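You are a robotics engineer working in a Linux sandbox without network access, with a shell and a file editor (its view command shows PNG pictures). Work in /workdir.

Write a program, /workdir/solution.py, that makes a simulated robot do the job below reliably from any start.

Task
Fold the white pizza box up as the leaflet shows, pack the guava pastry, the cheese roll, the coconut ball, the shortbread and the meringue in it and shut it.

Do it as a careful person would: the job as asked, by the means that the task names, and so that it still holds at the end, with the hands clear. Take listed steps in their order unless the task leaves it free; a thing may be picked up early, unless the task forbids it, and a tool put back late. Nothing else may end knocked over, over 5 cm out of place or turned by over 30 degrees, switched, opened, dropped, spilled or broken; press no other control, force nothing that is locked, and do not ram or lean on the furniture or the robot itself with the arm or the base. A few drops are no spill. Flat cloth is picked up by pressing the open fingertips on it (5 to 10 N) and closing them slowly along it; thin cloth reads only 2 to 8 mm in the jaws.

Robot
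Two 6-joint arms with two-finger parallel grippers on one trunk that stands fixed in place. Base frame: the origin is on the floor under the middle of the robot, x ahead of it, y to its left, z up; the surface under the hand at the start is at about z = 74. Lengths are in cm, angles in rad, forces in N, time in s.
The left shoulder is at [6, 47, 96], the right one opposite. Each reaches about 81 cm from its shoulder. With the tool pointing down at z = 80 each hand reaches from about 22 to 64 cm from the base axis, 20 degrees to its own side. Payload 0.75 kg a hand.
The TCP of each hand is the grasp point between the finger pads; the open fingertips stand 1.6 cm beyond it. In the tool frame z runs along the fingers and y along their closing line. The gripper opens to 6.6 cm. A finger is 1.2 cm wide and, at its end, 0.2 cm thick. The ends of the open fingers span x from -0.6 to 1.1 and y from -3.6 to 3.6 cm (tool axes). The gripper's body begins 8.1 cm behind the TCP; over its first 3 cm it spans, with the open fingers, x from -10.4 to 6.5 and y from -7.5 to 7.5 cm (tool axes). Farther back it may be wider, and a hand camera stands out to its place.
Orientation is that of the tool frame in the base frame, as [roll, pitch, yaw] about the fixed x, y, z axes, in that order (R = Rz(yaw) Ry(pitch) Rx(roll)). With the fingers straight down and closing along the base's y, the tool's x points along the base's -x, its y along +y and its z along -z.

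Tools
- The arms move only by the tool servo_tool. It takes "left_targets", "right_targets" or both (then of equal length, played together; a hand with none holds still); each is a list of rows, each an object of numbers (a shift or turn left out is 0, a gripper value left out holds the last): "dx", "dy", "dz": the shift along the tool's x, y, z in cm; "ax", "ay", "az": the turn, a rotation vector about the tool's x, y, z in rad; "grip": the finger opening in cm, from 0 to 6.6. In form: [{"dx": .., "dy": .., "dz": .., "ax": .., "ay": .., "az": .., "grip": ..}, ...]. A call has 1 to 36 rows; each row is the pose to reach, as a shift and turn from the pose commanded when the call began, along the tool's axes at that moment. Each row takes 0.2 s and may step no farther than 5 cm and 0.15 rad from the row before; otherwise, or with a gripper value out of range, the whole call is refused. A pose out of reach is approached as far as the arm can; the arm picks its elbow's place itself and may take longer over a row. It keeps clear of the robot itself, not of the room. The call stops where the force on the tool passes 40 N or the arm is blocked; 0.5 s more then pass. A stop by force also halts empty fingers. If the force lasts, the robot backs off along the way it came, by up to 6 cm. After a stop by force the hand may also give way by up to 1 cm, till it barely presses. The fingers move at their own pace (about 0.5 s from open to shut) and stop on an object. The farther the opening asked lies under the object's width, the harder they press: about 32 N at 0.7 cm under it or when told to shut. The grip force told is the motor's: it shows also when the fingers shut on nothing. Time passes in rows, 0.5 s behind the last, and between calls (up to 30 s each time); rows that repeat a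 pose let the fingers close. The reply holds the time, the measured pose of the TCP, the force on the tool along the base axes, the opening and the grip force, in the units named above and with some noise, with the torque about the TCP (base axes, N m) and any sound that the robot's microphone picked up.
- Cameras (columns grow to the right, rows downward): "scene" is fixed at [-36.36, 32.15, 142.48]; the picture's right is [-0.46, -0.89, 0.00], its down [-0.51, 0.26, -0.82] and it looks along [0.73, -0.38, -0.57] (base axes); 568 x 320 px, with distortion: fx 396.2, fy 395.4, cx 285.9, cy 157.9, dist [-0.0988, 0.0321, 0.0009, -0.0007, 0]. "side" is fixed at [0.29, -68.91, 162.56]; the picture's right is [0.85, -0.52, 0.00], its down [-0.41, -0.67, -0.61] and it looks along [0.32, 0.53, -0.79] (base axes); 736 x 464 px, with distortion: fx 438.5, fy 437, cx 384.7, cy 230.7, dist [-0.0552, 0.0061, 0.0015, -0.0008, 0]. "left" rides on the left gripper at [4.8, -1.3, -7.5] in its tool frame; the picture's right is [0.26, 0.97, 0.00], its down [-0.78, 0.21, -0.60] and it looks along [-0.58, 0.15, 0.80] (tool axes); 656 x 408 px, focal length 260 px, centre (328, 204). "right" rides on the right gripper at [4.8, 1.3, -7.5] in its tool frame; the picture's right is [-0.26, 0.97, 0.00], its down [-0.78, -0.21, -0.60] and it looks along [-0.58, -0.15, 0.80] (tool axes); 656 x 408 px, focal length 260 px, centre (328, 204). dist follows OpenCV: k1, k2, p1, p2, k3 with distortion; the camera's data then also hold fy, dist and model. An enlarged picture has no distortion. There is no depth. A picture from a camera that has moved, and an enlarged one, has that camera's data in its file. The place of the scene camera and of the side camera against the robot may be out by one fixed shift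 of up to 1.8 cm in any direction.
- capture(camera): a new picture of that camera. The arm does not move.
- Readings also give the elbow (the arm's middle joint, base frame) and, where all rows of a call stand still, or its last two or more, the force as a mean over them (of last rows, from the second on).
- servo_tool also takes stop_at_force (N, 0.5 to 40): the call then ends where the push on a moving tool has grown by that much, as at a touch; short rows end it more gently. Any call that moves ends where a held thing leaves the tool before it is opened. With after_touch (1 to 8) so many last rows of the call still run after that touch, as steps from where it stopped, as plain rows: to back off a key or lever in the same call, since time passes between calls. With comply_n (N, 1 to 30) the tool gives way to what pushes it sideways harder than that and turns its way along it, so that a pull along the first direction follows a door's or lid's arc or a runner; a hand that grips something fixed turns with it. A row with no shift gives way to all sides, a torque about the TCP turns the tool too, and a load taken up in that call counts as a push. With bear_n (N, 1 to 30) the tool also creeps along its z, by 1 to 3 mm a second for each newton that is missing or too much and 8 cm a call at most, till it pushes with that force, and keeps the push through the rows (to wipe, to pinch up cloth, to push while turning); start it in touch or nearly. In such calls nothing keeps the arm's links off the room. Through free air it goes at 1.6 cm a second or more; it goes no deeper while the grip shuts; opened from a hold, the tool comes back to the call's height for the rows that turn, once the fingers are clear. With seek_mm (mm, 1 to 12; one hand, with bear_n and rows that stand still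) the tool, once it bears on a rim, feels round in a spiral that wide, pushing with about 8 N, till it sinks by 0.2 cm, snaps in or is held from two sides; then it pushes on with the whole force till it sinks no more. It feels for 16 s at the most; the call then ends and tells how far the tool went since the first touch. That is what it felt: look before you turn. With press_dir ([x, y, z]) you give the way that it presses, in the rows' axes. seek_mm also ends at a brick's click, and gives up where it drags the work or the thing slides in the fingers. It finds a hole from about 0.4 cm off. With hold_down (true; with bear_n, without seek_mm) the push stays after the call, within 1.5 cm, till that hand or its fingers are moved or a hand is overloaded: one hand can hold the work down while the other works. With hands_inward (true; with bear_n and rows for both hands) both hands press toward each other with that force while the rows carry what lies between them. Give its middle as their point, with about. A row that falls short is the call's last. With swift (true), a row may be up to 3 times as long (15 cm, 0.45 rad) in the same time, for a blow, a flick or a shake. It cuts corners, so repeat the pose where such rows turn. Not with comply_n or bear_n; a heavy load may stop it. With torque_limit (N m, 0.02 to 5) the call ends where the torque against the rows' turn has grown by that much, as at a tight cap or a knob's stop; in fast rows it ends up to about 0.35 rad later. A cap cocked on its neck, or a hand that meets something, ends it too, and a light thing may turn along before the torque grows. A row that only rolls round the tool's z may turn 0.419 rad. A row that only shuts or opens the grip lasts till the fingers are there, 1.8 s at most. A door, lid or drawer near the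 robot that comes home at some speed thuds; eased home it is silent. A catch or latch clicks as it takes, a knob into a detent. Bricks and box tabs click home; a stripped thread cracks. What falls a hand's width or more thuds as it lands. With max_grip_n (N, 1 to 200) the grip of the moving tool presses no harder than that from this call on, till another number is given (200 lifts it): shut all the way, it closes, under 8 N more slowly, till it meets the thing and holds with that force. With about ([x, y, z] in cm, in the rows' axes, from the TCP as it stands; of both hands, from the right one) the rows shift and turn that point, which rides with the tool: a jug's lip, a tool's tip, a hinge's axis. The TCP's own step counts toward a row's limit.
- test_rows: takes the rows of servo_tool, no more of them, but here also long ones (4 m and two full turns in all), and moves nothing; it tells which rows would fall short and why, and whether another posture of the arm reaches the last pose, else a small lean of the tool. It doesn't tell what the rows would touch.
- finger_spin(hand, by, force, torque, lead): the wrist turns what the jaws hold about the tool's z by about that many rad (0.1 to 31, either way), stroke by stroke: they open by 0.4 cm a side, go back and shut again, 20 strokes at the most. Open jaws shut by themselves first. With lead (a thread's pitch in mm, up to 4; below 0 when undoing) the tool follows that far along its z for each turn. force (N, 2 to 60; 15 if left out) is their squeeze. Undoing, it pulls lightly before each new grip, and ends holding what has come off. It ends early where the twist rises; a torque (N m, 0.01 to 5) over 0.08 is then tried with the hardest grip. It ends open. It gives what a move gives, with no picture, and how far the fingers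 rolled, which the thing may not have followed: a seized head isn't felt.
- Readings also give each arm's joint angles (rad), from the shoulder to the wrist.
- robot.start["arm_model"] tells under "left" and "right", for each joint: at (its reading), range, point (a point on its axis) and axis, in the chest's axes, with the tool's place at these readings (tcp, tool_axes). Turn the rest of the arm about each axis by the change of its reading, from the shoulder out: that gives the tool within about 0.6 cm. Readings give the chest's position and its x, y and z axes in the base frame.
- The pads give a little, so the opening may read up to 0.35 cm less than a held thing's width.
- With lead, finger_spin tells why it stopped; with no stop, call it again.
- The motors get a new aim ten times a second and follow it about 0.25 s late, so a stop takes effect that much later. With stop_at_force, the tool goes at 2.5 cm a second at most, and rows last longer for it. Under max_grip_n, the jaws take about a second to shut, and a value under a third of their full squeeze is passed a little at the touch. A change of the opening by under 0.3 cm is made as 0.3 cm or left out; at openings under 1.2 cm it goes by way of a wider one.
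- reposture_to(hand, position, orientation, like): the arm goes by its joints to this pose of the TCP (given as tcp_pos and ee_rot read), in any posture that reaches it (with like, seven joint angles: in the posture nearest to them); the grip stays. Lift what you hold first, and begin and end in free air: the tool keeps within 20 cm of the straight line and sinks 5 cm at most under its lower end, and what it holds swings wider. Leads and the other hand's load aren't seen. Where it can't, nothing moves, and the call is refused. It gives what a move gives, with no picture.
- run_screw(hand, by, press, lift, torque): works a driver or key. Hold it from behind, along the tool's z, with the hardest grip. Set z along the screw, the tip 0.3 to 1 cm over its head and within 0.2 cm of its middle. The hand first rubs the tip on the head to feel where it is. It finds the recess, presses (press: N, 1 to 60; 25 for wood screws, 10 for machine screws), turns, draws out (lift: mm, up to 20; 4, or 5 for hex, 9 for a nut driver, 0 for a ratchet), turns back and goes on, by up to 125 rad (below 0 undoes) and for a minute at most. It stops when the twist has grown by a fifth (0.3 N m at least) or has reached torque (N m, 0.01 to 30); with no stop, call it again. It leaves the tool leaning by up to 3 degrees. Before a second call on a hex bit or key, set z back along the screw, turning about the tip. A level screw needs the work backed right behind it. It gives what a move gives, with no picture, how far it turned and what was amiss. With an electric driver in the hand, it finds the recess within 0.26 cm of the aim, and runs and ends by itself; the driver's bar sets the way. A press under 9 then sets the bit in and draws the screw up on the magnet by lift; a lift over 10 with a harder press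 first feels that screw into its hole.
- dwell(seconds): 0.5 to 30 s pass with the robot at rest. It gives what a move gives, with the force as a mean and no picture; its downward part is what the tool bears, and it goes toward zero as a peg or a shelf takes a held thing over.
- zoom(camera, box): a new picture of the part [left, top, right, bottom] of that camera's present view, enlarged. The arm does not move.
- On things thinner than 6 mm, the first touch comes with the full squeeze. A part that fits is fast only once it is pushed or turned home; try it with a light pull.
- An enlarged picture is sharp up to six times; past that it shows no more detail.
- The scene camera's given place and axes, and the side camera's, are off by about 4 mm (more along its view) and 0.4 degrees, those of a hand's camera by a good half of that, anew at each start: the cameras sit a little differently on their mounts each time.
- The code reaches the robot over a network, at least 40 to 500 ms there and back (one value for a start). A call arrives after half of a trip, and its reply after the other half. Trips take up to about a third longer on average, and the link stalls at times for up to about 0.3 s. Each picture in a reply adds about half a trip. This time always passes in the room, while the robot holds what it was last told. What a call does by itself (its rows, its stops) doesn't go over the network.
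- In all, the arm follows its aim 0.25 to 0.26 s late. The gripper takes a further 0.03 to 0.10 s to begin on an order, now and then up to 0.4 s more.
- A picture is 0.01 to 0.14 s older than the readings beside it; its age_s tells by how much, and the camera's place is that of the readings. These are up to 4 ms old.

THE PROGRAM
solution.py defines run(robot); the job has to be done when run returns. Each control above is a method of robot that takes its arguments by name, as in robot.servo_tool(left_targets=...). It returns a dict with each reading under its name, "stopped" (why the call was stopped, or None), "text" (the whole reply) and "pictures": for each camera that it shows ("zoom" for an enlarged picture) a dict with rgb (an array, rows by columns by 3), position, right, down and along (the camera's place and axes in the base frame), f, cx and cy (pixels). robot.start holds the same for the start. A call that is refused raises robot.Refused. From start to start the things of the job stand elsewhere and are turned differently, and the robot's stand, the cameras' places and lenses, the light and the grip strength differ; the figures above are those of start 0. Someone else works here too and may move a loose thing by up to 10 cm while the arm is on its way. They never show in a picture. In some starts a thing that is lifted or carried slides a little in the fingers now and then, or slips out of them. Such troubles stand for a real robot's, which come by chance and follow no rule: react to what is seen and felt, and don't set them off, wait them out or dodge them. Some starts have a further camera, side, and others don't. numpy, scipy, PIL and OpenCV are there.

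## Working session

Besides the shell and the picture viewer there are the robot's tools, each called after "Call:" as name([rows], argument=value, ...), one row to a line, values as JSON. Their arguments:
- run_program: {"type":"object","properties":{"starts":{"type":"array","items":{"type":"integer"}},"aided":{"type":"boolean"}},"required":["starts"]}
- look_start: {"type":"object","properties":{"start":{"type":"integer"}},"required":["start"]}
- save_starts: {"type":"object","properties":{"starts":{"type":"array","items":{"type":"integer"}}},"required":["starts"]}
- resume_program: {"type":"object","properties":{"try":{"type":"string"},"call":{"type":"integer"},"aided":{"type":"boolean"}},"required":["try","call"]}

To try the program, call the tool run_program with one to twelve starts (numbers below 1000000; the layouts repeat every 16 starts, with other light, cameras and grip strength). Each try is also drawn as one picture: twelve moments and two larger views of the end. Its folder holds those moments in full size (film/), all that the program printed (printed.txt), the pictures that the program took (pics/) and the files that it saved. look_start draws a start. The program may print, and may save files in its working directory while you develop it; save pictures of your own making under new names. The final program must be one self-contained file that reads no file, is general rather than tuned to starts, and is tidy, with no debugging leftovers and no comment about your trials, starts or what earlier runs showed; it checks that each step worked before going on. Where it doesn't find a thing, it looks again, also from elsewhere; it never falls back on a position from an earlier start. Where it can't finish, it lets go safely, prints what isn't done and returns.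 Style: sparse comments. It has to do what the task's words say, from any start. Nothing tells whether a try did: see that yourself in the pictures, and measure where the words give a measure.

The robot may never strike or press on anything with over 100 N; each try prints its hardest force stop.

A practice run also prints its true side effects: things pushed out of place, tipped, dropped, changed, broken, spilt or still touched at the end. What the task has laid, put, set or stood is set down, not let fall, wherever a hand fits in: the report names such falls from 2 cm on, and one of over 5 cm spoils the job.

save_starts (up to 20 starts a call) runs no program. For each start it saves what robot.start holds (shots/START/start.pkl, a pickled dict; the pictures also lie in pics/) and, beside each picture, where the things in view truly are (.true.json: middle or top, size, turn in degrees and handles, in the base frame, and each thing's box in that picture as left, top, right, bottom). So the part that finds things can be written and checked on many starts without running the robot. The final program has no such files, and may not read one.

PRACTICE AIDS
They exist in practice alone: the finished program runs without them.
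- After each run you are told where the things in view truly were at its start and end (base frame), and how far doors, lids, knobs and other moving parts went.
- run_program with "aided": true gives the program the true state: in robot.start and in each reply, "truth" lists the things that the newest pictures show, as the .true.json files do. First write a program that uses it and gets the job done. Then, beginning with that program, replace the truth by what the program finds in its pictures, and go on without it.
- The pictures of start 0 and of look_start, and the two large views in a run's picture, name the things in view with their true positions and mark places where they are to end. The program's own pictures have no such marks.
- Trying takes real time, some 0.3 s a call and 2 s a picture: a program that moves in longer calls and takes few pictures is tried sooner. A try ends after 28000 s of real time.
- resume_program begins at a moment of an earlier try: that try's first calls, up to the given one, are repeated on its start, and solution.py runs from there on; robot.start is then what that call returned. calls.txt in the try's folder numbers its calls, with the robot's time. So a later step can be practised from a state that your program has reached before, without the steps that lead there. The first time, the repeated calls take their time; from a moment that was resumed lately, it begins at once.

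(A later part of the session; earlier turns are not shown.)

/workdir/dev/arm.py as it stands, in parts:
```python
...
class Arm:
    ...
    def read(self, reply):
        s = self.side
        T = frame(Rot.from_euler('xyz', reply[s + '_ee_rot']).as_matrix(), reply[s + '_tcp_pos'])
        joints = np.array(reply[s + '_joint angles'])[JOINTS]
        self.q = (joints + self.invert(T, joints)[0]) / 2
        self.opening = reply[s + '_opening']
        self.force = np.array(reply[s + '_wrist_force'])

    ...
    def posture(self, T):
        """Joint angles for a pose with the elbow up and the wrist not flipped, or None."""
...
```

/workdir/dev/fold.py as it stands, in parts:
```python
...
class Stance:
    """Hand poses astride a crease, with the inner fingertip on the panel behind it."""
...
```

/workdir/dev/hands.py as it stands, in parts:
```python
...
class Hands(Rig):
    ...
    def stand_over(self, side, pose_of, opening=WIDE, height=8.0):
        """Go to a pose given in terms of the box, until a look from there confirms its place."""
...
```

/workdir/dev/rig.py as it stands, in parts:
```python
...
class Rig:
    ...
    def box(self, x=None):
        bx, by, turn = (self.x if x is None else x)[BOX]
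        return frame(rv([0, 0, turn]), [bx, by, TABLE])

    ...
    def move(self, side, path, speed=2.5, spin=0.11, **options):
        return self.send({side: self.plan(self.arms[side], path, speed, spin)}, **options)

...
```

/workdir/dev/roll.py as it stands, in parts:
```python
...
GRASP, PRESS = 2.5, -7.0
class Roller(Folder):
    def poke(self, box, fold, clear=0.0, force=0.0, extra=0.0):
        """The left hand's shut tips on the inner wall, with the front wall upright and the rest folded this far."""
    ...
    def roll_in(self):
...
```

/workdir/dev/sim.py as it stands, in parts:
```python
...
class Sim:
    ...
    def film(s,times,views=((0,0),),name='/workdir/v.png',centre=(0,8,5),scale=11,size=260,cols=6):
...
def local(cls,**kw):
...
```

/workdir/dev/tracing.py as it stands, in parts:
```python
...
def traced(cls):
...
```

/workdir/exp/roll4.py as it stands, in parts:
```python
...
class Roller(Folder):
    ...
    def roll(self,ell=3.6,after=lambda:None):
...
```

```bash
cd /workdir; cat dev/fold.py dev/roll.py dev/tracing.py exp/t8.py
```

```text
from hands import *

# name: (middle of the stroke on the crease, way out, panels that rise together)
FLAPS = {'side+': ((11.15, 0), (1, 0), ['side+']), 'side-': ((-11.15, 0), (-1, 0), ['side-']),
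         'wing+': ((10.65, -25), (1, 0), ['wing+']), 'wing-': ((-10.65, -25), (-1, 0), ['wing-']),
         'flap': ((0, -32.78), (0, -1), ['flap']), 'top': ((0, 14.45), (0, 1), ['top', 'inner']),
         'front': ((0, 9.65), (0, 1), ['front', 'top', 'inner'])}
LENGTH = {'side': 4.8, 'wing': 4.05, 'flap': 4.12, 'front': 4.8, 'top': 0.69, 'inner': 4.58}
BENCH = (41.0, -29.0)
FLARE = 0.094
ELASTIC, SET = 16.5, 0.6


def turn2(degrees):
    c, s = np.cos(np.radians(degrees)), np.sin(np.radians(degrees))
    return np.array([[c, -s], [s, c]])


def outer_face(chain):
    """Points along the lower face of hinged panels, given as (name, fold) from the first crease on."""
    root, angle, out = np.zeros(2), 0.0, []
    for name, fold in chain:
        angle, length = angle + max(fold, 0), LENGTH[name.strip('+-')]
        out.append(root + np.c_[np.linspace(0, length, 50), np.full(50, -THICK / 2)] @ turn2(angle).T)
        root = root + turn2(angle)[:, 0] * length
    return np.vstack(out)


def span(chain, depth=0.0, tilt=0.0):
    """Opening at which the outer finger meets a flap while the inner tip stands behind its crease."""
    a, b = ((outer_face(chain) + [depth + 0.2, -THICK / 2]) @ turn2(tilt)).T
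    return (a - FLARE * b)[b >= min(-0.3, b.max() - 0.01)].max() - 0.2


class Stance:
    """Hand poses astride a crease, with the inner fingertip on the panel behind it."""

    def __init__(self, box, point, way, yaw=None, lean=0.0):
        self.box, self.point, self.way = box, np.array([*point, THICK]), np.array([*way, 0.0])
        self.yaw = (0 if way[1] else np.pi / 2) if yaw is None else yaw
        self.lean = lean

    def __call__(self, depth, tilt, opening, lift=0.0, down=0.0, inward=0.0, share=0.0, grip=None):
        lean = np.radians(self.lean) * np.clip((tilt - 5) / 20, 0, 1)
        R = rv(np.cross(self.way, UP) * np.radians(tilt))
        half = R @ self.way * (opening / 2 + 0.2)
        foot = self.point - (depth + 0.2) * self.way + (lift + 0.4 * abs(lean)) * UP
        T = frame(R @ rv(self.way * lean) @ rv(UP * self.yaw) @ DOWN, foot + half)
        force = self.box[:3, :3] @ (-down * UP - inward * self.way)
        return (self.box @ T, opening if grip is None else grip,
                np.r_[force, np.cross(self.box[:3, :3] @ half * (share - 1), force)])

    def depth(self, arm):
        """How far behind the crease the inner fingertip stands."""
        tips = apply(inv(self.box) @ arm.pose(), [[0, s * (arm.opening / 2 + 0.2), 0] for s in (1, -1)])
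        return ((self.point - tips) @ self.way).max() - 0.2


class Folder(Hands):
    def chain(self, name, more=0.0):
        return [(n, self.folds[n] + more * (n == name)) for n in FLAPS[name][2]]

    def angle(self, name):
        return max(0.0, self.folds[name] + self.folds['inner'] * (name == 'top'))

    def stance(self, name, box=None):
        """A stance whose sideways lean keeps the wrist from straightening as the hand tilts."""
        best, arm = (-1, None), self.arms['right']
        for lean in (0, 15, -15):
            S = Stance(self.box() if box is None else box, *FLAPS[name][:2], lean=lean)
            postures = [arm.posture(S(2, tilt, 4)[0]) for tilt in (20, 27, 34, 41, 50)]
            bend = min(0 if q is None else min(q[4], 0.42) for q in postures)
            if bend > best[0] + 0.02:
                best = bend, S
            if bend > 0.4:
                break
        return best[1]

    def step_off(self, S, path, depth):
        """Open and straighten the hand while it still holds the card down, then lift it."""
        if self.move('right', path + [S(depth, 0, WIDE, lift=0.5), S(depth, 0, WIDE, lift=7)], 2.5, 0.11):
            self.learn('right')
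        else:
            self.let_go()

    def pry(self, name, most=48):
        """Pinch a low flap's edge against the card behind its crease, and tilt the hand to raise it.

        Gives the least and the most that it may have been bent to."""
        S, arm, rest = self.stance(name), self.arms['right'], self.angle(name)
        reach = span(self.chain(name))
        if rest < 7 and name != 'front':
            d, tilt = WIDE - reach + 0.5, -2.6
            path = [S(d - 1.5, -5, WIDE, lift=1.2), S(d - 1.5, -5, WIDE, lift=0.35),
                    S(d - 1.5, -5, WIDE, lift=0.3, down=2, share=2),
                    S(d - 0.1, -5, WIDE, lift=0.3, down=2, inward=2, share=2), S(d, tilt, WIDE, down=20, inward=3, share=1)]
            stages = ((11, (2, 6, 10, 14)), (6, (19, 24, 30)), (4, (36, 42, 48)))
        else:
            d, tilt = WIDE - 0.5 - reach, -1
            path = [S(d, tilt, WIDE, lift=1.2), S(d, tilt, WIDE, lift=0.1), S(d, tilt, WIDE, down=21, inward=3)]
            stages = ((6, (4, 9, 14, 19, 24)), (4, (30, 36, 42, 48)))
        ok = self.move('right', path, 1.5)
        self.note('press')
        w = min(WIDE, reach + d)
        ok = ok and self.move('right', [S(d - 0.3 * (tilt < -2), tilt, w, down=22, inward=4, grip=w - 1.5)], max_grip_n=stages[0][0])
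        self.note('close')
        held = tried = 0
        for force, tilts in stages:
            tilts = [t for t in tilts if t <= most]
            if not ok or not tilts or arm.opening < arm.grip + 0.3:
                break
            held, w, d = tried, arm.opening, S.depth(arm)
            ok = self.move('right', [S(d, t, w - (t - tilt) * (t + tilt + 2 * rest) / 3000, down=22, inward=4, grip=max(0, w - 2.6))
                                     for t in tilts], 1.0, 0.09, max_grip_n=force)
            tilt = tried = tilts[-1]
            self.note('tilt')
        else:
            held = tried if ok and arm.opening > arm.grip + 0.3 else held
        self.step_off(S, [S(d, tilt * 0.6, min(WIDE, arm.opening + 1), down=14), S(d, 0, WIDE, down=14)], d)
        return rest + held, rest + 1.7 * tried

    def sweep(self, name, top):
        """Close the outer finger on a raised flap, whose edge slides up it as the flap bends over."""
        S, rest = self.stance(name), self.angle(name)
        d = min(4.2 if top > 140 else 3.6, WIDE - 0.5 - span(self.chain(name)))

        def at(angle, slack=0.0, **push):
            tilt = np.clip(angle - 80, 0, 48)
            return S(d, tilt, np.clip(span(self.chain(name, angle - rest), d, tilt) + slack, 0, WIDE), **push)

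        angles = np.linspace(rest, top, int((top - rest) / 7) + 2)
        self.move('right', [S(d, 0, WIDE, lift=1.2), S(d, 0, WIDE, lift=0.1), S(d, 0, WIDE, down=19, inward=3)]
                  + [at(a, down=21, inward=4) for a in angles] + [at(top, down=23, inward=4)] * 8 * (top > 140), 2, 0.11, max_grip_n=13)
        self.note(f'sweep {d:.1f} {top:.0f}')
        self.step_off(S, [at(a, 0.2, down=15) for a in np.linspace(min(top, 145), 85, 5)[1:]] + [S(d, 0, WIDE, down=12)], d)
        return top - 30, top + 10

    def flatten(self, last=1.9):
        """Lay the raised inner wall over toward the front wall, which bends both of its creases."""
        S = self.stance('top')
        d = min(4.7, WIDE - 0.4 - span(self.chain('top')))
        arc = [(20, 6.3), (35, 5.5), (45, 4.0), (45, 3.0), (45, last)]
        ok = self.move('right', [S(d, 0, WIDE, lift=1.2), S(d, 0, WIDE, lift=0.1), S(d, 0, WIDE, down=19, inward=3)]
                       + [S(d, *p, down=20, inward=3) for p in arc], 2, 0.11, max_grip_n=15)
        self.note(f'flatten {d:.1f}')
        if ok:
            self.step_off(S, [S(d, *p, down=15) for p in arc[-2::-1]] + [S(d, 0, WIDE, down=12)], d)
        else:
            self.let_go()

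    def crease(self, name, enough, top=133):
        """Bend a flap again and again until it stays up at the angle wanted."""
        def needs(box):
            S, d = self.stance(name, box), WIDE - span(self.chain(name))
            first = S(d - 1, -5, WIDE) if self.angle(name) < 7 else S(min(3.6, d - 0.5), -1, WIDE)
            return [('right', first[0]), ('right', raised(first[0], 7)), ('right', S(2, 34, 4)[0]), ('right', S(2, 50, 2)[0])]

        def over():
            return Stance(self.box(), *FLAPS[name][:2])(1.8, 0, WIDE, lift=7)[0]

        for _ in range(9):
            if self.angle(name) >= enough:
                return
            if not self.make_room(BENCH, needs):
                raise Unfinished(f'there is no room to fold the {name}')
            if np.linalg.norm(gap(over(), self.arms['right'].pose()) * [1, 1, 0.5, 9, 9, 9]) > 3.5:
                self.stand_over('right', over)
                continue
            before = self.angle(name)
            if name == 'front':
                peaks = self.pry(name, 48 if before < 15 else 36)
            else:
                peaks = self.pry(name) if before < 30 else self.sweep(name, min(top, 133 + 30 * (before > 60)))
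            low, high = np.maximum(before, SET * (np.array(peaks) - ELASTIC))
            self.note('up')
            angles = np.linspace(low, high + 2, int((high - low) / 9) + 2)
            guesses = [{name: a} for a in angles]
            if name == 'top':
                guesses = [{'top': a - b, 'inner': b} for a in angles for b in {max(0, self.folds['inner']), a / 2}]
            if name == 'front':
                guesses = [{'front': a, **{e: max(self.folds[e], 56 + a / 3) for e in ('fear+', 'fear-')}} for a in angles]
            self.see('right', guesses, 1.3)
        raise Unfinished(f'the {name} does not stay up')

    def tuck_ear(self, name):
        """With one fingertip planted inside the corner, swing the other round it, taking the ear along."""
        sx, sy = (1 if name[-1] == '+' else -1), (1 if name[0] == 'f' else -1)

        def at(box, swing, opening, **more):
            way = (sx * np.sin(np.radians(swing)), sy * np.cos(np.radians(swing)))
            return Stance(box, (sx * 9.8, sy * 5.7), way, -np.radians(swing) * sx * sy)(0, 5, opening, **more)

        arc = ((40, 6.6), (20, 6.0), (0, 5.2), (-20, 4.2), (-32, 3.2), (-38, 2.3))
        for _ in range(4):
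            if self.folds[name] > 55:
                return
            if not self.make_room(BENCH, lambda box: [('right', at(box, *p)[0]) for p in arc[::5]]):
                raise Unfinished(f'there is no room to fold the {name}')
            self.stand_over('right', lambda: at(self.box(), *arc[0], lift=7)[0])
            B, before = self.box(), self.folds[name]
            ok = self.move('right', [at(B, *arc[0], lift=1), at(B, *arc[0], lift=0.1)] + [at(B, *p, down=18) for p in arc[:1] + arc], 2, 0.11, max_grip_n=200)
            self.note('ear')
            if ok and self.move('right', [at(B, *arc[-2], down=16), at(B, -10, 5.5, down=14), at(B, -10, 5.5, lift=0.7), at(B, -10, WIDE, lift=7)], 2.5, 0.125):
                self.learn('right')
            else:
                self.let_go()
            side = 'side' + name[-1]
            self.expect(side, min(self.folds[side], 67), 2)
            self.see('right', [{name: a} for a in (64, 52, 40, before)])
        raise Unfinished(f'the {name} does not stay in')
from fold import *

GRASP, PRESS = 2.5, -7.0


class Roller(Folder):
    def poke(self, box, fold, clear=0.0, force=0.0, extra=0.0):
        """The left hand's shut tips on the inner wall, with the front wall upright and the rest folded this far."""
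        top = min(fold, 95)
        F = panel_frames({'front': 90, 'top': top, 'inner': fold - top})['inner']
        normal = -F[:3, 2]
        R = upright(-90, np.interp(fold, [60, 135], [42, 28]) + extra, np.interp(fold, [60, 135], [115, 128]))
        off = THICK / 2 + abs(normal @ R[:, :2]) @ [0.5, 0.2] + clear
        T = frame(R, apply(F, [PRESS, 18.9, 0]) + off * normal)
        return box @ T, 0.0, np.r_[box[:3, :3] @ (-force * normal), 0, 0, 0]

    def roll_in(self):
        B, rest, arm = self.box(), self.folds['front'], self.arms['right']
        S = Stance(B, (GRASP, 9.65), (0, 1))
        d = min(2.6, WIDE - 0.45 - span(self.chain('front')))

        def hold(depth, tilt, front=91.0, **more):
            return S(depth, tilt, min(WIDE, span([('front', front), ('top', 70)], depth, tilt)), **more)

        rise = np.linspace(rest, 91, 9)
        self.move('right', [S(d, 0, WIDE, lift=1.2), S(d, 0, WIDE, lift=0.1), S(d, 0, WIDE, down=19, inward=3)]
                  + [hold(d, np.interp(a, [rest, max(55, rest + 1), 80], [0, max(0, 55 - rest) * 0.7, 3]), a, down=20, inward=4) for a in rise], 2, max_grip_n=15)
        self.note('raised')
        self.move('right', [hold(d, t, down=20, inward=4) for t in (10, 20, 30, 40, 47)], 2, 0.09)
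        self.note('tilted')
        self.move('left', [self.poke(B, 45, 3), self.poke(B, 45, 1)], 2.5)
        self.note('near', 'left')
        for a, b, force in ((45, 70, 2), (70, 85, 4), (85, 100, 5), (100, 120, 7)):
            self.move('left', [self.poke(B, f, force=force) for f in np.linspace(a, b, 4)[1:]], 0.6)
            self.note(f'poke {b}', 'left')
        self.move('right', [hold(d, 47, lift=0.4)] + [hold(*p, lift=0.5) for p in ((3.4, 40), (4.2, 30), (4.9, 15), (5.3, 0))], 1.5, 0.09)
        self.note('regrasp')
        self.move('left', [self.poke(B, f, force=7) for f in (130, 140)], 0.6)
        self.note('poke 140', 'left')
        self.move('right', [hold(k, 0, lift=0.6) for k in (4.5, 3.8, 3.1, 2.4)], 0.4, max_grip_n=200)
        self.note('closing')
        T = self.arms['left'].pose(self.arms['left'].aim)
        self.move('left', [(T @ frame(p=[-0.5, 0, -by]), 0) for by in (1, 8)])
        self.move('right', [hold(k, t, lift=0.6) for k, t in ((1.8, 2), (1.2, 4), (0.9, 6))], 0.4)
        self.note('closed')
        self.move('right', [hold(0.9, 6, lift=0.6, grip=0)] * 4, 0.4)
        self.note('squeezed')
        self.move('right', [S(1.2, 0, 1.8, lift=0.8), S(2, 0, 3.5, lift=1), S(2, 0, 3.5, lift=8)], 2)
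        self.note('free')
from dbg import *
import dbg
def traced(cls):
    class T(cls):
        def note(s,tag,side='right'): dbg._state(s,tag,side); s.keep()
        def keep(s):
            if isinstance(s.robot,Counted):
                d={k:v for k,v in s.__dict__.items() if k not in('robot','seen','reply','shots')}
                pickle.dump((s.robot.n,d),open(f'ck_{s.robot.n}.pkl','wb'))
        def best_fit(s,side,view,guesses,*a):
            x0=s.x.copy(); P0=s.P.copy(); ok=super().best_fit(side,view,guesses,*a); f=s.seen[1]; tr=s.reply.get('truth',[]); b=tbox(tr); tf=tfolds(tr)
            if f:
                fo=dict(zip(FOLDS,f['x'][FOLD])); e=f['x'][BOX]-b[0] if b else np.zeros(3)
                log(f'   {"ok" if ok else "NO"} {side[0]} #{s.robot.n} n{f["count"]} s{f["share"]:.2f} u{f["surprise"]:.0f} at({f["x"][BOX][0]:.1f} {f["x"][BOX][1]:.1f} {np.degrees(f["x"][BOX][2]):.1f}) off({e[0]:.1f} {e[1]:.1f} {np.degrees(e[2]):.1f})',' '.join(f'{k}={v:.0f}'+(f'!{tf[k]:.0f}' if k in tf and abs(tf[k]-v)>3 else '') for k,v in fo.items() if abs(v-x0[FOLD][FOLDS.index(k)])>1.5 or P0[FOLD,FOLD][FOLDS.index(k)].max()>9 or abs(tf.get(k,v)-v)>3))
            else: log('   NO fit')
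            pickle.dump(dict(side=side,rgb=cv2.imencode('.jpg',view.rgb,[cv2.IMWRITE_JPEG_QUALITY,97])[1],K=view.K,x=x0,P=P0,q=s.arms[side].q,w=s.arms[side].opening,truth=tr,guesses=guesses),open(f'look_{s.robot.n}.pkl','wb'))
            return ok
    return T
def guard(f):
    import traceback; t=time.time(); log('begin',time.strftime('%T'))
    try: f()
    except Exception: log(traceback.format_exc()[-900:])
    log('end',time.strftime('%T'),round(time.time()-t),'cpu',round(time.process_time()))
import sys; sys.path[:0]=['/workdir/dev']
import dbg,sim,time
from tracing import *
from roll import *
s,g=sim.local(traced(Roller),box=(37,-24,0),rest={'side+':82,'side-':82,'fear+':65,'fear-':65,'bear+':62,'bear-':62,'front':35,'top':76},peaks={'side+':160,'side-':160,'top':150})
g.hop('left',g.poke(g.box(),45,8)[0],0,18)
g.stand_over('right',lambda:Stance(g.box(),(GRASP,9.65),(0,1))(2.2,0,WIDE,lift=9)[0],height=11); T0=s.d.time
g.roll_in(); print(s.touch)
s.film(list(np.linspace(T0+2,s.d.time,24)),centre=(0,8,7),scale=11,size=260,cols=6)
```

```bash
cd /workdir; cat dev/sim.py dev/dbg.py dev/util.py solution.py
```

```text
"""Local stand-in built from my own measurements; for designing motions only."""
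import mujoco, pickle, copy
from arm import *
from util import truth as layout_truth
def fmt(v): return ' '.join(f'{x:.6g}' for x in np.ravel(v))
def quat(R): q=Rot.from_matrix(R).as_quat(); return fmt(np.r_[q[3],q[:3]])
FING=[(x,y,z) for z,xs,ys in((1.6,(-.21,.8),(0,.2)),(-3.4,(-1.96,1.79),(.47,2.4)),(-5,(-2.4,2.1),(.62,3.0)),(-8,(-2.4,2.0),(.9,3.0))) for x in xs for y in ys]
class Refused(Exception): pass
class Sim:
    Refused=Refused
    def __init__(s,start=11,box=(39.5,-35,0),rest={},k=.8,mu=.62,mut=.45,muc=.45,kear=None,klid=None,extra='',soft=.5,peaks={}):
        st=pickle.load(open(f'/workdir/shots/{start}/start.pkl','rb')); s.start=st
        s.arms={a:Arm(a,st) for a in('left','right')}
        meshes=''.join(f'<mesh name="{n}" vertex="{fmt([[x/100,y/100,z/100] for x,y in v[3] for z in(-.14,.14)])}"/>' for n,v in PANELS.items())
        meshes+=''.join(f'<mesh name="f{g}" vertex="{fmt(np.array(FING)*[1,g,1]/100)}"/>' for g in(1,-1))
        s.k={}
        def panel(n):
            par,pt,way,poly=PANELS[n]; j='<freejoint name="box"/>'
            if par:
                a=np.array(poly); on=a[abs((a-pt)@way)<.12]; ln=np.ptp(on@[way[1],-way[0]])
                s.k[n]=kk=(kear if kear and 'ear' in n else klid if klid and n in('back','lid') else k*ln/18.8)*0.573
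                j=f'<joint name="{n}" pos="{fmt([pt[0]/100,pt[1]/100,0])}" axis="{way[1]} {-way[0]} 0" stiffness="{kk}" damping="{kk*.012}" armature="4e-4" range="-.6 2.9" frictionloss="{kk*.026}" solreffriction="0.003 1" solimpfriction=".999 .999 .001"/>'
            pos=f'pos="{box[0]/100} {box[1]/100} 0.7414" quat="{quat(rv([0,0,np.radians(box[2])]))}"' if not par else ''
            return f'<body name="{n}" {pos}>{j}<geom name="{n}" type="mesh" mesh="{n}" density="1800" friction="{muc}" contype="1" conaffinity="3"/>'+''.join(panel(c) for c in PANELS if PANELS[c][0]==n)+'</body>'
        def armxml(a):
            A=s.arms[a]; x=''
            for i in range(6):
                K=STIFFNESS[i]/100; J=[.3,.8,.6,.1,.3,.02][i]
                x+=f'<body gravcomp="1"><inertial pos="{fmt(A.point[i]/100)}" mass=".05" diaginertia="1e-4 1e-4 1e-4"/><joint name="{a}{i}" pos="{fmt(A.point[i]/100)}" axis="{fmt(A.axis[i])}" ref="{A.at[i]}" armature="{J}" damping="{2*np.sqrt(K*J)*1.2}" frictionloss="{K*A.band[i]*.8}" solreffriction="0.004 1" solimpfriction=".99 .99 .001"/>'
            c=f'contype="2" conaffinity="7" priority="1" friction="{mu}"'
            x+=f'<body name="{a}hand" gravcomp="1" pos="{fmt(A.home[:3,3]/100)}" quat="{quat(A.home[:3,:3])}"><geom name="{a}palm" type="box" size=".0645 .075 .015" pos="0.0 0 -.096" mass=".3" {c}/><geom name="{a}cam" type="box" size=".015 .022 .015" pos=".055 0 -.085" mass=".01" {c}/><geom name="{a}back" type="box" size=".035 .035 .06" pos="0 0 -.17" mass=".01" {c}/>'
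            for g in(1,-1): x+=f'<body name="{a}f{g}" gravcomp="1"><joint name="{a}f{g}" type="slide" axis="0 {g} 0" armature=".5" damping="80" frictionloss=".5"/><geom name="{a}f{g}" type="mesh" mesh="f{g}" mass=".05" {c}/></body>'
            return x+'</body>'*7
        xml=f'''<mujoco><compiler angle="radian"/><option timestep="0.001" gravity="0 0 -1" integrator="implicitfast" cone="elliptic" impratio="10"><flag multiccd="enable"/></option>
<default><geom solref="0.004 1" solimp=".95 .99 .001"/></default><asset>{meshes}</asset><worldbody><geom name="table" type="plane" size="2 2 .1" pos="0 0 .74" priority="2" friction="{mut}" contype="4" conaffinity="3"/>
<geom name="platform" type="box" size=".15 .7 .04" pos="0.01 0 .87" contype="4" conaffinity="3"/>{extra}{panel('base')}{armxml('left')}{armxml('right')}</worldbody>
<contact>{''.join(f'<exclude body1="{a}f1" body2="{a}f-1"/>' for a in s.arms)}</contact><equality>{''.join(f'<joint joint1="{a}f1" joint2="{a}f-1" solref="0.003 1" solimp=".99 .99 .001"/>' for a in s.arms)}</equality></mujoco>'''
        s.m=m=mujoco.MjModel.from_xml_string(xml); s.d=d=mujoco.MjData(m)
        s.names=[n for n in PANELS if n!='base']; s.qa=np.array([m.joint(n).qposadr[0] for n in s.names])
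        s.ji=np.array([m.joint(n).id for n in s.names]); s.k0=m.jnt_stiffness[s.ji].copy(); s.soft=soft; s.hook=None
        s.peak=np.array([np.radians((peaks.get(n) or (rest[n]+7.5)/.57) if rest.get(n) else 16.5) for n in s.names])
        d.qpos[s.qa]=[np.radians(rest.get(n,0)) for n in s.names]
        s.J={a:(np.array([m.joint(f'{a}{i}').qposadr[0] for i in range(6)]),np.array([m.joint(f'{a}{i}').dofadr[0] for i in range(6)])) for a in s.arms}
        s.G={a:(np.array([m.joint(f'{a}f{g}').qposadr[0] for g in(1,-1)]),np.array([m.joint(f'{a}f{g}').dofadr[0] for g in(1,-1)])) for a in s.arms}
        s.cmd={}; s.grip={}; s.gcur={}; s.gmax={}; s.gf={}; s.tau={}; s.T={}
        for a,A in s.arms.items():
            d.qpos[s.J[a][0]]=A.q; d.qpos[s.G[a][0]]=.033; s.cmd[a]=A.q.copy(); s.grip[a]=s.gcur[a]=6.6; s.gmax[a]=32; s.T[a]=A.chain(A.q)[0]
        s.n=0; s.frames=[]; s.touch={}; s.locked=False; s.step(100)
    def put(s,a,q):
        s.d.qpos[s.J[a][0]]=q; s.cmd[a]=q.copy(); s.T[a]=s.arms[a].chain(q)[0]
    def step(s,n,to={}):
        m,d=s.m,s.d; q0={a:s.cmd[a].copy() for a in to}
        for i in range(n//2):
            for a in s.arms:
                if a in to: s.cmd[a]=q0[a]+(to[a]-q0[a])*(2*i+2)/n
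                s.tau[a]=d.qfrc_applied[s.J[a][1]]=STIFFNESS/100*(s.cmd[a]-d.qpos[s.J[a][0]])
                s.gcur[a]+=min(.026,max(-.026,s.grip[a]-s.gcur[a]))
                s.gf[a]=f=min(32,max(-s.gmax[a],46*(s.gcur[a]-200*d.qpos[s.G[a][0][0]]))); d.qfrc_applied[s.G[a][1]]=f
            if i%5==0:
                s.peak=np.maximum(s.peak,d.qpos[s.qa])
                m.qpos_spring[s.qa]=r=.53*(s.peak-np.radians(16.5)); m.jnt_stiffness[s.ji]=s.k0*np.radians(16.5)/(s.peak-r)
            mujoco.mj_step(m,d,2)
            if s.hook and i%50==49: s.hook(s)
        for c in s.contacts():
            if any(k in c[0]+c[1] for k in('palm','cam','tback','platform')) or('left' in c[0]+c[1] and 'right' in c[0]+c[1]): s.touch[c[:2]]=max(s.touch.get(c[:2],0),c[2])
        s.frames.append((d.time,d.qpos.copy()))
    def contacts(s,least=.3):
        out={}; f=np.zeros(6)
        for i in range(s.d.ncon):
            c=s.d.contact[i]; mujoco.mj_contactForce(s.m,s.d,i,f); k=(s.m.geom(c.geom1).name,s.m.geom(c.geom2).name); out[k]=out.get(k,0)+f[0]
        return [(*k,round(v,1)) for k,v in out.items() if v>least]
    def forces(s,geom):
        B=s.boxframe(); f=np.zeros(6); out={}
        for i in range(s.d.ncon):
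            c=s.d.contact[i]; n=(s.m.geom(c.geom1).name,s.m.geom(c.geom2).name)
            if geom in n:
                mujoco.mj_contactForce(s.m,s.d,i,f); w=B[:3,:3].T@(c.frame.reshape(3,3).T@f[:3])*(1 if n[0]==geom else -1); o=n[1] if n[0]==geom else n[0]
                if f[0]>.05: e=out.setdefault(o,[np.zeros(3),np.zeros(3),0,np.zeros(3)]); e[0]+=w; e[1]+=apply(inv(B),c.pos*100)*f[0]; e[2]+=f[0]; e[3]+=B[:3,:3].T@c.frame[:3]*(1 if n[0]==geom else -1)*f[0]
        return {o:(e[0],e[1]/e[2],e[3]/e[2]) for o,e in out.items()}
    def folds(s): return dict(zip(s.names,np.degrees(s.d.qpos[s.qa])))
    def boxframe(s):
        b=s.d.body('base'); return frame(b.xmat.reshape(3,3).copy(),b.xpos*100)@frame(p=[0,0,-.14])
    def wrench(s,a):
        J=s.arms[a].chain(s.d.qpos[s.J[a][0]])[1]*np.array([.01]*3+[1]*3)[:,None]; return -np.linalg.solve(J.T,s.tau[a])
    def reply(s,stopped=None):
        r={'stopped':stopped,'text':stopped or '','clock':s.d.time,'pictures':{}}
        for a,A in s.arms.items():
            q=s.d.qpos[s.J[a][0]]; T=A.chain(q)[0]; w=s.wrench(a)
            r.update({a+'_tcp_pos':T[:3,3],a+'_ee_rot':Rot.from_matrix(T[:3,:3]).as_euler('xyz'),a+'_joint angles':np.insert(q,2,0),a+'_wrist_force':w[:3],a+'_ft_torque':w[3:],a+'_opening':round(200*s.d.qpos[s.G[a][0][0]],2),a+'_grip_force':round(max(0,-s.gf[a]),1)})
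        B=s.boxframe(); r['truth']=[{'name':'white pizza box','centre':np.round(B[:3,3]+[0,0,.14],1).tolist(),'yaw':np.degrees(np.arctan2(B[1,0],B[0,0]))+180,'tilt':round(np.degrees(np.arccos(min(1,B[2,2]))))}]
        from dbg import NAMES
        f=s.folds(); r['truth']+=[{'name':'white pizza box '+k,'now':float(f[v])} for k,v in NAMES.items()]
        return r
    def dwell(s,seconds): s.step(int(seconds*1000)); return s.reply()
    def servo_tool(s,left_targets=None,right_targets=None,max_grip_n=None,**kw):
        s.n+=1; rows={a:r for a,r in(('left',left_targets),('right',right_targets)) if r}; T0={a:s.T[a] for a in rows}
        for a in rows:
            if max_grip_n: s.gmax[a]=min(32,max_grip_n)
            P=[frame()]+[frame(rv([r['ax'],r['ay'],r['az']]),[r['dx'],r['dy'],r['dz']]) for r in rows[a]]
            for p,q in zip(P,P[1:]):
                e=gap(p,q)
                if np.linalg.norm(e[:3])>5 or np.linalg.norm(e[3:])>.15 or len(P)>37: raise Refused(str(e))
        for k in range(len(next(iter(rows.values())))):
            to={}
            for a in rows:
                r=rows[a][k]; s.T[a]=T0[a]@frame(rv([r['ax'],r['ay'],r['az']]),[r['dx'],r['dy'],r['dz']]); to[a]=s.arms[a].invert(s.T[a],s.cmd[a])[0]; s.grip[a]=r['grip']
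            s.step(200,to)
            for a in rows:
                J=s.arms[a].chain(s.d.qpos[s.J[a][0]])[1]*np.array([.01]*3+[1]*3)[:,None]
                if np.linalg.norm(np.linalg.solve(J.T,s.tau[a]-(s.m.dof_damping*s.d.qvel)[s.J[a][1]])[:3])>45:
                    for b in rows: s.put(b,s.d.qpos[s.J[b][0]].copy())
                    s.step(400); return s.reply('force limit')
        s.step(400); return s.reply()
    def film(s,times,views=((0,0),),name='/workdir/v.png',centre=(0,8,5),scale=11,size=260,cols=6):
        d=mujoco.MjData(s.m); tiles=[]; ts=np.array([f[0] for f in s.frames]); B0=None
        for t in times:
            d.qpos[:]=s.frames[abs(ts-t).argmin()][1]; mujoco.mj_kinematics(s.m,d); b=d.body('base')
            if B0 is None: B0=frame(rv([0,0,np.arctan2(b.xmat[3],b.xmat[0])]),[*(b.xpos[:2]*100),74])
            for az,el in views:
                im=np.full((size,size,3),255,np.uint8); R=rv([0,0,np.radians(az)])@rv([0,np.radians(el),0]); ex,ey=R[:,1]*-1,-R[:,2]
                px=lambda P:(np.c_[(P-centre)@ex,(P-centre)@ey]*scale*8+size*4).astype(np.int32)
                if el==0: cv2.line(im,(0,int(size/2+centre[2]*scale)),(size,int(size/2+centre[2]*scale)),(0,160,160))
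                def body(n,P,col):
                    b=d.body(n); cv2.polylines(im,[cv2.convexHull(px(apply(inv(B0)@frame(b.xmat.reshape(3,3),b.xpos*100),P)))],True,col,1,cv2.LINE_AA,3)
                for n,v in PANELS.items(): body(n,[[x,y,z] for x,y in v[3] for z in(-.14,.14)],(200,120,0) if 'ear' in n else (170,170,170) if 'side' in n else (0,150,0) if 'wing' in n else (0,0,0))
                for a,col in(('right',(220,0,0)),('left',(0,0,220))):
                    for g in(1,-1): body(f'{a}f{g}',np.array(FING)*[1,g,1],col)
                    body(a+'hand',[[x,y,z] for x in(-6.45,6.45) for y in(-7.5,7.5) for z in(-11.1,-8.1)],col)
                cv2.putText(im,f'{t:.1f}',(3,12),0,.4,(0,0,0)); im[-1]=im[:,-1]=0; tiles.append(im)
        while len(tiles)%cols: tiles.append(tiles[0]*0+255)
        cv2.imwrite(name,np.vstack([np.hstack(tiles[i:i+cols]) for i in range(0,len(tiles),cols)])[...,::-1])
def local(cls,**kw):
    import dbg
    dbg.LOG=__import__('sys').stdout; dbg.save=lambda g:None
    s=Sim(**kw); s.start=dict(s.start,**s.reply()); g=cls(s)
    from rig import BOX,FOLD,FOLDS
    def look(*a,**k):
        B=s.boxframe(); g.x[BOX]=[B[0,3],B[1,3],np.arctan2(B[1,0],B[0,0])]; f=s.folds(); g.x[FOLD]=[f[n] for n in FOLDS]; g.seen=(None,None); return True
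    g.look=g.see=look; look(); g.room=np.full((170,320),50.); g.table_edge=15.; g.robot=s; return s,g
from rig import *
import pickle
from PIL import Image
np.set_printoptions(precision=2,suppress=True,linewidth=200)
NAMES={'front wall':'front','wall top':'top','inner wall':'inner','back wall':'back','lid':'lid','lid flap':'flap','left side':'side+','right side':'side-','left front ear':'fear+','right front ear':'fear-','left back ear':'bear+','right back ear':'bear-','left lid wing':'wing+','right lid wing':'wing-'}
def tbox(truth):
    for t in truth:
        if t['name']=='white pizza box': return np.array([*t['centre'][:2],np.radians((t['yaw']%360)-180)]),t['centre'][2],t['tilt']
    return None
def tfolds(truth): return {NAMES[t['name'][16:]]:t['now'] for t in truth if 'now' in t and t['name'][16:] in NAMES}
def draw(view,pose,folds={},k=1):
    im=cv2.resize(view.rgb,None,fx=k,fy=k,interpolation=cv2.INTER_CUBIC)
    idx,loc,uv,n,kind=visible_edges(view,pose,folds)
    for p,c in zip(uv,kind): cv2.circle(im,(int((p[0]+.5)*k*8-4),int((p[1]+.5)*k*8-4)),6,[(255,0,0),(0,0,255),(255,0,255)][c],-1,cv2.LINE_AA,3)
    return im
LOG=None
def log(*a):
    global LOG
    LOG=LOG or open('log.txt','w')
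    print(*a,file=LOG,flush=True)
def state(g,tag='',side='right'):
    tr=g.reply.get('truth',[]); b=tbox(tr); B=g.box(); a=g.arms[side]
    log(f'{tag:10s} t={g.reply["clock"]:.0f} tip',apply(inv(B),a.pose()[:3,3]),'err',B[:3,:3].T@g.error(side)[:3],'F',B[:3,:3].T@a.force,'w',a.opening,g.reply[side+'_grip_force'],
        'box',b and (b[0][:2],round(np.degrees(b[0][2])),b[1],b[2]),{k:v for k,v in tfolds(tr).items() if abs(v)>0.5},[l for l in g.reply['text'].split('\n') if 'sound' in l or 'heard' in l or 'click' in l] or '')
def snap(g,cam,at,half=16,name=None):
    v=View(g.robot.start['pictures'][cam]) if not hasattr(g,'cams') else g.cams[cam]
    p=apply(g.box(),at); u=v.project(v.pose,p); r=v.K[0,0]*half/np.linalg.norm(p-v.pose[:3,3]); ry=r*v.h/v.w
    return g.robot.zoom(camera=cam,box=[int(max(0,u[0]-r)),int(max(0,u[1]-ry)),int(min(v.w,u[0]+r)),int(min(v.h,u[1]+ry))])
def hand(g,p,yaw=0,tilt=(0,0,0)):
    return g.box()@frame(rv(np.radians(tilt))@rv([0,0,np.radians(yaw)])@DOWN,p)
def calibrate(g,truth):
    g.x[BOX]=tbox(truth)[0]
    for k,(p,yaw,tilt) in enumerate((([0,-4,18],0,(0,0,0)),([-2,-12,12],90,(0,0,0)),([-6,0,8],90,(10,25,0)),([4,8,9],-90,(-15,-15,0)),([-4,-4,8],0,(0,0,0)))):
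        g.travel('right',hand(g,p,yaw,tilt),6.6)
        v=g.picture('right')
        if k==0: log('mount',g.fit_mount('right',v),g.x[6:9])
        ok=g.look('right',v); f=g.seen[1]
        log(ok,f['count'],round(f['share'],2),round(f['surprise'],1),'dq',np.degrees(g.x[:6]),g.x[6:9],g.x[14:15],g.x[BOX],'qerr',np.degrees(g.arms['right'].q-g.arms['right'].aim),g.arms['right'].way,g.error('right')[:3])

class Counted:
    def __init__(s,robot,n=0): s._r=robot; s.n=n; s.start=robot.start; s.Refused=robot.Refused
    def __getattr__(s,k):
        f=getattr(s._r,k)
        def call(**kw):
            s.n+=1
            return f(**kw)
        return call
def ckpt(g,name):
    d={k:v for k,v in g.__dict__.items() if k not in('robot','seen')}
    d.setdefault('cams',{c:View(p) for c,p in g.robot.start['pictures'].items() if c in CAM})
    pickle.dump((g.robot.n,d),open(f'ck_{name}.pkl','wb')); log('CKPT',name,'call',g.robot.n)
def restore(robot,run,name,cls=None):
    import glob
    n,d=pickle.load(open(glob.glob(f'/workdir/runs/{run}*/ck_{name}.pkl')[0],'rb'))
    cls=cls or Rig; g=cls.__new__(cls); g.__dict__.update(d); g.robot=Counted(robot,n); g.store(g.x,g.P); return g
def state(g,tag='',side='right'):
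    tr=g.reply.get('truth',[]); b=tbox(tr); B=g.box(); a=g.arms[side]; T=inv(B)@a.pose()
    known={'clock','chest position','chest axes'}
    extra=[l for l in g.reply['text'].split('\n') if not l.startswith(('left_','right_','clock','chest','right joints','left joints'))]
    log(f'{tag:9s} #{getattr(g.robot,"n",0)} tips',apply(T,[0,a.opening/2,0]),apply(T,[0,-a.opening/2,0]),'err',(B[:3,:3].T@g.error(side)[:3]).round(1),'F',(B[:3,:3].T@a.force).round(0),'w',a.opening,g.reply[side+'_grip_force'],
        'box',b and (*b[0][:2].tolist(),round(np.degrees(b[0][2])),b[1],b[2]),{k:round(v,1) for k,v in tfolds(tr).items() if abs(v)>0.25},extra or '')
def state(g,tag='',side='right'):
    tr=g.reply.get('truth',[]); b=tbox(tr); B=g.box(); a=g.arms[side]; T=inv(B)@a.pose()
    extra=[l[:70] for l in g.reply['text'].split('\n') if not l.startswith(('left_','right_','clock','chest','right joints','left joints','stops so far'))]
    log(f'{tag:9s} #{getattr(g.robot,"n",0)} t{g.reply["clock"]:.0f} tips',apply(T,[0.,a.opening/2,0]),apply(T,[0.,-a.opening/2,0]),'err',(B[:3,:3].T@g.error(side)[:3]).round(1),'F',(B[:3,:3].T@a.force).round(0),'w',a.opening,g.reply[side+'_grip_force'],
        'box',b and (*b[0][:2].tolist(),round(np.degrees(b[0][2])),b[1],b[2]),{k:round(v,1) for k,v in tfolds(tr).items() if abs(v)>0.25},extra or '')
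def pinch(g,c,u,a,w,back=0.5,z=0.28,grip=None,yaw=None,roll=0):
    """inner tip 'back' behind crease point c, outward direction u, tilt a"""
    u=np.array([*u,0.]); R=rv(np.cross(u,UP)*np.radians(a))
    p=np.array([*c,z])-back*u+R@u*w/2
    yaw=(0 if abs(u[1])>0.5 else 90) if yaw is None else yaw
    return g.box()@frame(R@rv(u*np.radians(roll))@rv([0,0,np.radians(yaw)])@DOWN,p),w if grip is None else grip
def sync(g):
    b=tbox(g.reply.get('truth',[]))
    if b: g.x[BOX][:2]=b[0][:2]+g.off if hasattr(g,'off') else b[0][:2]
    if b and abs(g.x[BOX][2]-b[0][2])>0.01: g.x[BOX][2]=b[0][2]
def fold(g,n): return tfolds(g.reply.get('truth',[])).get(n,np.nan)
_state=state
def state(g,tag='',side='right'):
    _state(g,tag,side); save(g)
def save(g):
    if not hasattr(g,'cams'): g.cams={c:View(p) for c,p in g.robot.start['pictures'].items() if c in CAM}
    for v in g.cams.values(): v.rgb=None
    d={k:v for k,v in g.__dict__.items() if k not in('robot','seen','trace','reply')}
    pickle.dump((g.robot.n,d),open(f'ck_{g.robot.n}.pkl','wb'))
_restore=restore
def restore(robot,run,name,cls=None):
    g=_restore(robot,run,name,cls); g.reply=robot.start; return g
def corner(L,th):
    t=np.radians(th); return np.array([L*np.cos(t)+0.14*np.sin(t),0.14+L*np.sin(t)-0.14*np.cos(t)])
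def stuck(L,d,th0,phi0,th):
    I=np.array([-d,0.28]); p=np.radians(phi0); s=(corner(L,th0)-I)@[-np.sin(p),np.cos(p)]
    v=corner(L,th)-I; phi=np.arctan2(v[1],v[0])-np.arcsin(s/np.linalg.norm(v))
    return np.degrees(phi),np.sqrt(v@v-s*s)-0.094*max(s,0)
SPOT={'side+':((11.15,0),(1,0),4.8),'side-':((-11.15,0),(-1,0),4.8),'wing+':((10.65,-25),(1,0),4.05),'wing-':((-10.65,-25),(-1,0),4.05),'flap':((0,-32.78),(0,-1),4.12),'inner':((0,15.14),(0,1),4.58)}
def restore(robot,run,name,cls=None):
    g=_restore(robot,run,name,cls); g.reply=robot.start
    for a in g.arms.values():
        if not hasattr(a,'push'): a.push=np.zeros(6); a.led=np.zeros(6)
    return g
DATA=[]
def rec(g,side='right'):
    a=g.arms[side]
    DATA.append((a.aim+a.led+a.bias+a.band*a.way,a.q,a.force,np.array(g.reply[side+'_ft_torque']),a.chain(a.q)[1],a.way.copy(),a.push,g.reply['stopped']))
    pickle.dump(DATA,open('data.pkl','wb'))

def _state(g,tag='',side='right'):
    tr=g.reply.get('truth',[]); b=tbox(tr); B=g.box(); a=g.arms[side]; T=inv(B)@a.pose()
    extra=[l[:110] for l in g.reply['text'].split('\n') if l and not l.startswith(('left_','right_','clock','chest','right joints','left joints','stops so far'))]
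    f=lambda v,n=1:'('+' '.join(f'{x:.{n}f}' for x in v)+')'
    log(f'{tag:9s} #{getattr(g.robot,"n",0)} t{g.reply["clock"]:.0f} {side[0]}',f(apply(T,[0.,a.opening/2,0])),f(apply(T,[0.,-a.opening/2,0])),'e'+f(B[:3,:3].T@g.error(side)[:3]),'F'+f(B[:3,:3].T@a.force,0),f'w{a.opening:.2f}/{g.reply[side+"_grip_force"]:.0f}',
        'box'+f([*b[0][:2],np.degrees(b[0][2]),b[1]-74.1,b[2]]) if b else '',' '.join(f'{k}={v:.0f}' for k,v in tfolds(tr).items() if abs(v)>2),*extra)
import json,glob,pickle
import numpy as np, cv2
from PIL import Image
def project(pic,P):
    d=np.asarray(P,float)-np.asarray(pic['position'])
    z=d@np.asarray(pic['along']); z=np.where(z>1e-3,z,1e-3)
    x=d@np.asarray(pic['right'])/z; y=d@np.asarray(pic['down'])/z
    if pic.get('dist') is not None:
        k1,k2,p1,p2,k3=pic['dist']; r=np.minimum(x*x+y*y,2.5); g=1+k1*r+k2*r*r+k3*r**3
        x,y=x*g+2*p1*x*y+p2*(r+2*x*x), y*g+p1*(r+2*y*y)+2*p2*x*y
    return np.stack([pic['cx']+pic['f']*x,pic['cy']+pic.get('fy',pic['f'])*y],-1)
def truth(s):
    T={}
    for f in glob.glob(f'/workdir/shots/{s}/pics/*.true.json'):
        for t in json.load(open(f))['things']: T[t['name']]=t
    return T
def start(s): return pickle.load(open(f'/workdir/shots/{s}/start.pkl','rb'))
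def loadpic(base):
    p=json.load(open(base+'.json')); p={k:(np.array(v) if isinstance(v,list) else v) for k,v in p.items()}
    p['rgb']=np.array(Image.open(base+'.png').convert('RGB')); return p
def boxpose(T):
    b=T['white pizza box']; 
    return np.array(b['centre'][:2]),np.radians(b['yaw']-180)
def rectify(pic,c,th,xr,yr,res,z=74.3,off=-0.5):
    # picture: columns = -Y (box), rows = -X (box)
    X,Y=np.meshgrid(np.arange(xr[1],xr[0],-res),np.arange(yr[1],yr[0],-res),indexing='ij')
    P=np.stack([c[0]+X*np.cos(th)-Y*np.sin(th),c[1]+X*np.sin(th)+Y*np.cos(th),X*0+z],-1)
    uv=(project(pic,P)+off).astype(np.float32)
    return cv2.remap(pic['rgb'],uv[...,0],uv[...,1],cv2.INTER_CUBIC)
import sys; sys.path[:0]=['/workdir/dev','/workdir/exp']
from tracing import *
from hold import *
def run(robot):
    g=restore(robot,'029_start8','40',traced(Hold))
    def go():
        g.hold('side+',125,0)
        g.hold('side+',125,15)
        g.reply=g.robot.dwell(seconds=15); g.note('waited')
        g.hold('side+',132,0)
        g.hold('side+',132,25)
        g.reply=g.robot.dwell(seconds=15); g.note('waited')
    guard(go)
```

```bash
cd /workdir; cat > exp/t8.py <<'EOF'
import sys; sys.path[:0]=['/workdir/dev']
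import dbg,sim,time
from tracing import *
from roll import *
s,g=sim.local(traced(Roller),box=(35,-21,0),rest={'side+':82,'side-':82,'fear+':65,'fear-':65,'bear+':62,'bear-':62,'front':35,'top':76},peaks={'side+':160,'side-':160,'top':150})
for f in (45,70,85,100,110,120,130,140):
    print(f,[g.arms['left'].posture(g.poke(g.box(),f,extra=e)[0]) is not None for e in (0,5,10,15)])
g.stand_over('right',lambda:Stance(g.box(),(GRASP,9.65),(0,1))(2.2,0,WIDE,lift=9)[0],height=11); T0=s.d.time
g.roll_in(); print(s.touch)
s.film(list(np.linspace(T0+2,s.d.time,24)),centre=(0,8,7),scale=11,size=260,cols=6)
EOF
python - <<'EOF'
import re
s=open('/workdir/dev/roll.py').read()
s=s.replace("""        self.move('left', [self.poke(B, 45, 3), self.poke(B, 45, 1)], 2.5)
""","""        self.hop('left', self.poke(B, 45, 6)[0], 0, 16)
        self.move('left', [self.poke(B, 45, 3), self.poke(B, 45, 1)], 2.5)
""")
open('/workdir/dev/roll.py','w').write(s)
EOF
time python exp/t8.py 2>&1 | cut -c1-260
```

```text
45 [True, True, False, True]
70 [True, True, False, False]
85 [True, True, True, True]
100 [True, True, True, True]
110 [True, True, True, True]
120 [True, True, True, True]
130 [True, True, True, True]
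140 [True, True, True, True]
raised    #2 t6 r (2.3 10.1 0.4) (2.3 8.0 0.3) e(-0.2 0.3 0.0) F(6 11 16) w2.14/2 box(34.9 -22.1 -0.0 0.0 0.0) front=71 top=61 inner=-3 side+=70 side-=69 fear+=82 fear-=82 bear+=61 bear-=61
tilted    #3 t10 r (2.3 10.8 3.7) (2.3 7.7 0.4) e(-0.2 0.1 -0.0) F(2 7 26) w4.49/0 box(34.9 -22.3 0.1 0.0 0.0) front=74 top=65 side+=70 side-=70 fear+=88 fear-=88 bear+=61 bear-=61
near      #5 t14 l (-7.0 7.3 9.1) (-7.0 7.3 9.1) e(0.0 -0.1 0.1) F(-4 15 2) w-0.00/0 box(34.9 -22.4 0.1 0.0 0.0) front=73 top=65 side+=70 side-=70 fear+=86 fear-=86 bear+=61 bear-=61
poke 70   #6 t16 l (-7.1 5.5 6.8) (-7.0 5.5 6.8) e(-0.0 -0.1 0.1) F(-4 18 4) w-0.01/0 box(34.9 -22.4 0.1 0.0 0.0) front=72 top=82 inner=3 side+=78 side-=78 fear+=96 fear-=96 bear+=61 bear-=61
poke 85   #7 t17 l (-7.0 5.2 5.7) (-7.0 5.2 5.7) e(-0.0 -0.0 -0.0) F(-4 18 6) w-0.01/0 box(34.9 -22.4 0.1 0.0 0.0) front=72 top=96 inner=5 side+=87 side-=87 fear+=99 fear-=99 bear+=61 bear-=61
poke 100  #8 t18 l (-7.0 5.0 5.3) (-7.0 5.0 5.3) e(0.0 -0.1 0.6) F(-8 24 11) w-0.01/0 box(34.9 -22.4 0.1 0.0 0.0) front=73 top=96 inner=11 side+=90 side-=90 fear+=98 fear-=98 bear+=61 bear-=61
poke 120  #9 t20 l (-7.0 4.9 5.1) (-6.9 4.9 5.1) e(0.0 -0.5 1.6) F(-10 27 17) w-0.02/0 box(34.9 -22.4 0.1 0.0 0.0) front=74 top=93 inner=16 side+=90 side-=90 fear+=97 fear-=97 bear+=61 bear-=61
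regrasp   #10 t24 r (3.6 8.8 0.8) (3.5 3.3 0.9) e(1.0 -1.1 0.1) F(-8 -15 4) w5.50/2 box(34.5 -23.4 -4.9 0.0 0.0) front=74 top=93 inner=16 side+=90 side-=90 fear+=89 fear-=89 bear+=61 bear-=61
poke 140  #11 t25 l (-6.6 5.0 5.1) (-6.6 5.0 5.1) e(0.4 -1.0 2.7) F(-8 21 17) w-0.04/0 box(34.7 -23.1 -3.7 0.0 0.0) front=74 top=93 inner=16 side+=90 side-=90 fear+=89 fear-=89 bear+=61 bear-=61
closing   #12 t27 r (3.4 9.1 0.6) (3.4 4.5 0.7) e(0.9 -1.7 -0.2) F(-12 -22 6) w4.59/32 box(35.4 -22.5 -0.4 0.1 0.0) front=74 top=89 inner=23 side+=90 side-=90 fear+=89 fear-=89 bear+=61 bear-=61
closed    #14 t30 r (2.6 11.5 1.4) (2.6 7.0 0.9) e(0.1 -0.0 0.2) F(9 10 -2) w4.50/32 box(34.7 -20.5 0.5 0.4 2.0) front=75 top=77 inner=40 back=2 side+=90 side-=90 fear+=89 fear-=89 bear+=61 bear-=61
squeezed  #15 t31 r (2.6 11.5 1.4) (2.6 7.0 0.9) e(0.1 -0.0 0.2) F(9 9 -2) w4.50/32 box(34.7 -20.5 0.5 0.4 2.0) front=75 top=78 inner=39 back=2 side+=90 side-=90 fear+=89 fear-=89 bear+=61 bear-=61
free      #16 t33 r (2.5 11.6 8.2) (2.5 7.1 8.3) e(-0.0 -0.0 -0.0) F(-3 -4 -7) w4.50/32 box(36.2 -20.1 -0.6 5.8 19.0) front=61 top=79 inner=37 back=5 lid=5 side+=89 side-=89 fear+=90 fear-=90 bear+=61 bear-=61 wing-=5
{('rightcam', 'inner'): np.float64(2.6), ('leftpalm', 'rightpalm'): np.float64(46.4), ('platform', 'leftpalm'): np.float64(2.8)}
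real	0m9.275s
user	0m9.088s
sys	0m0.101s
```

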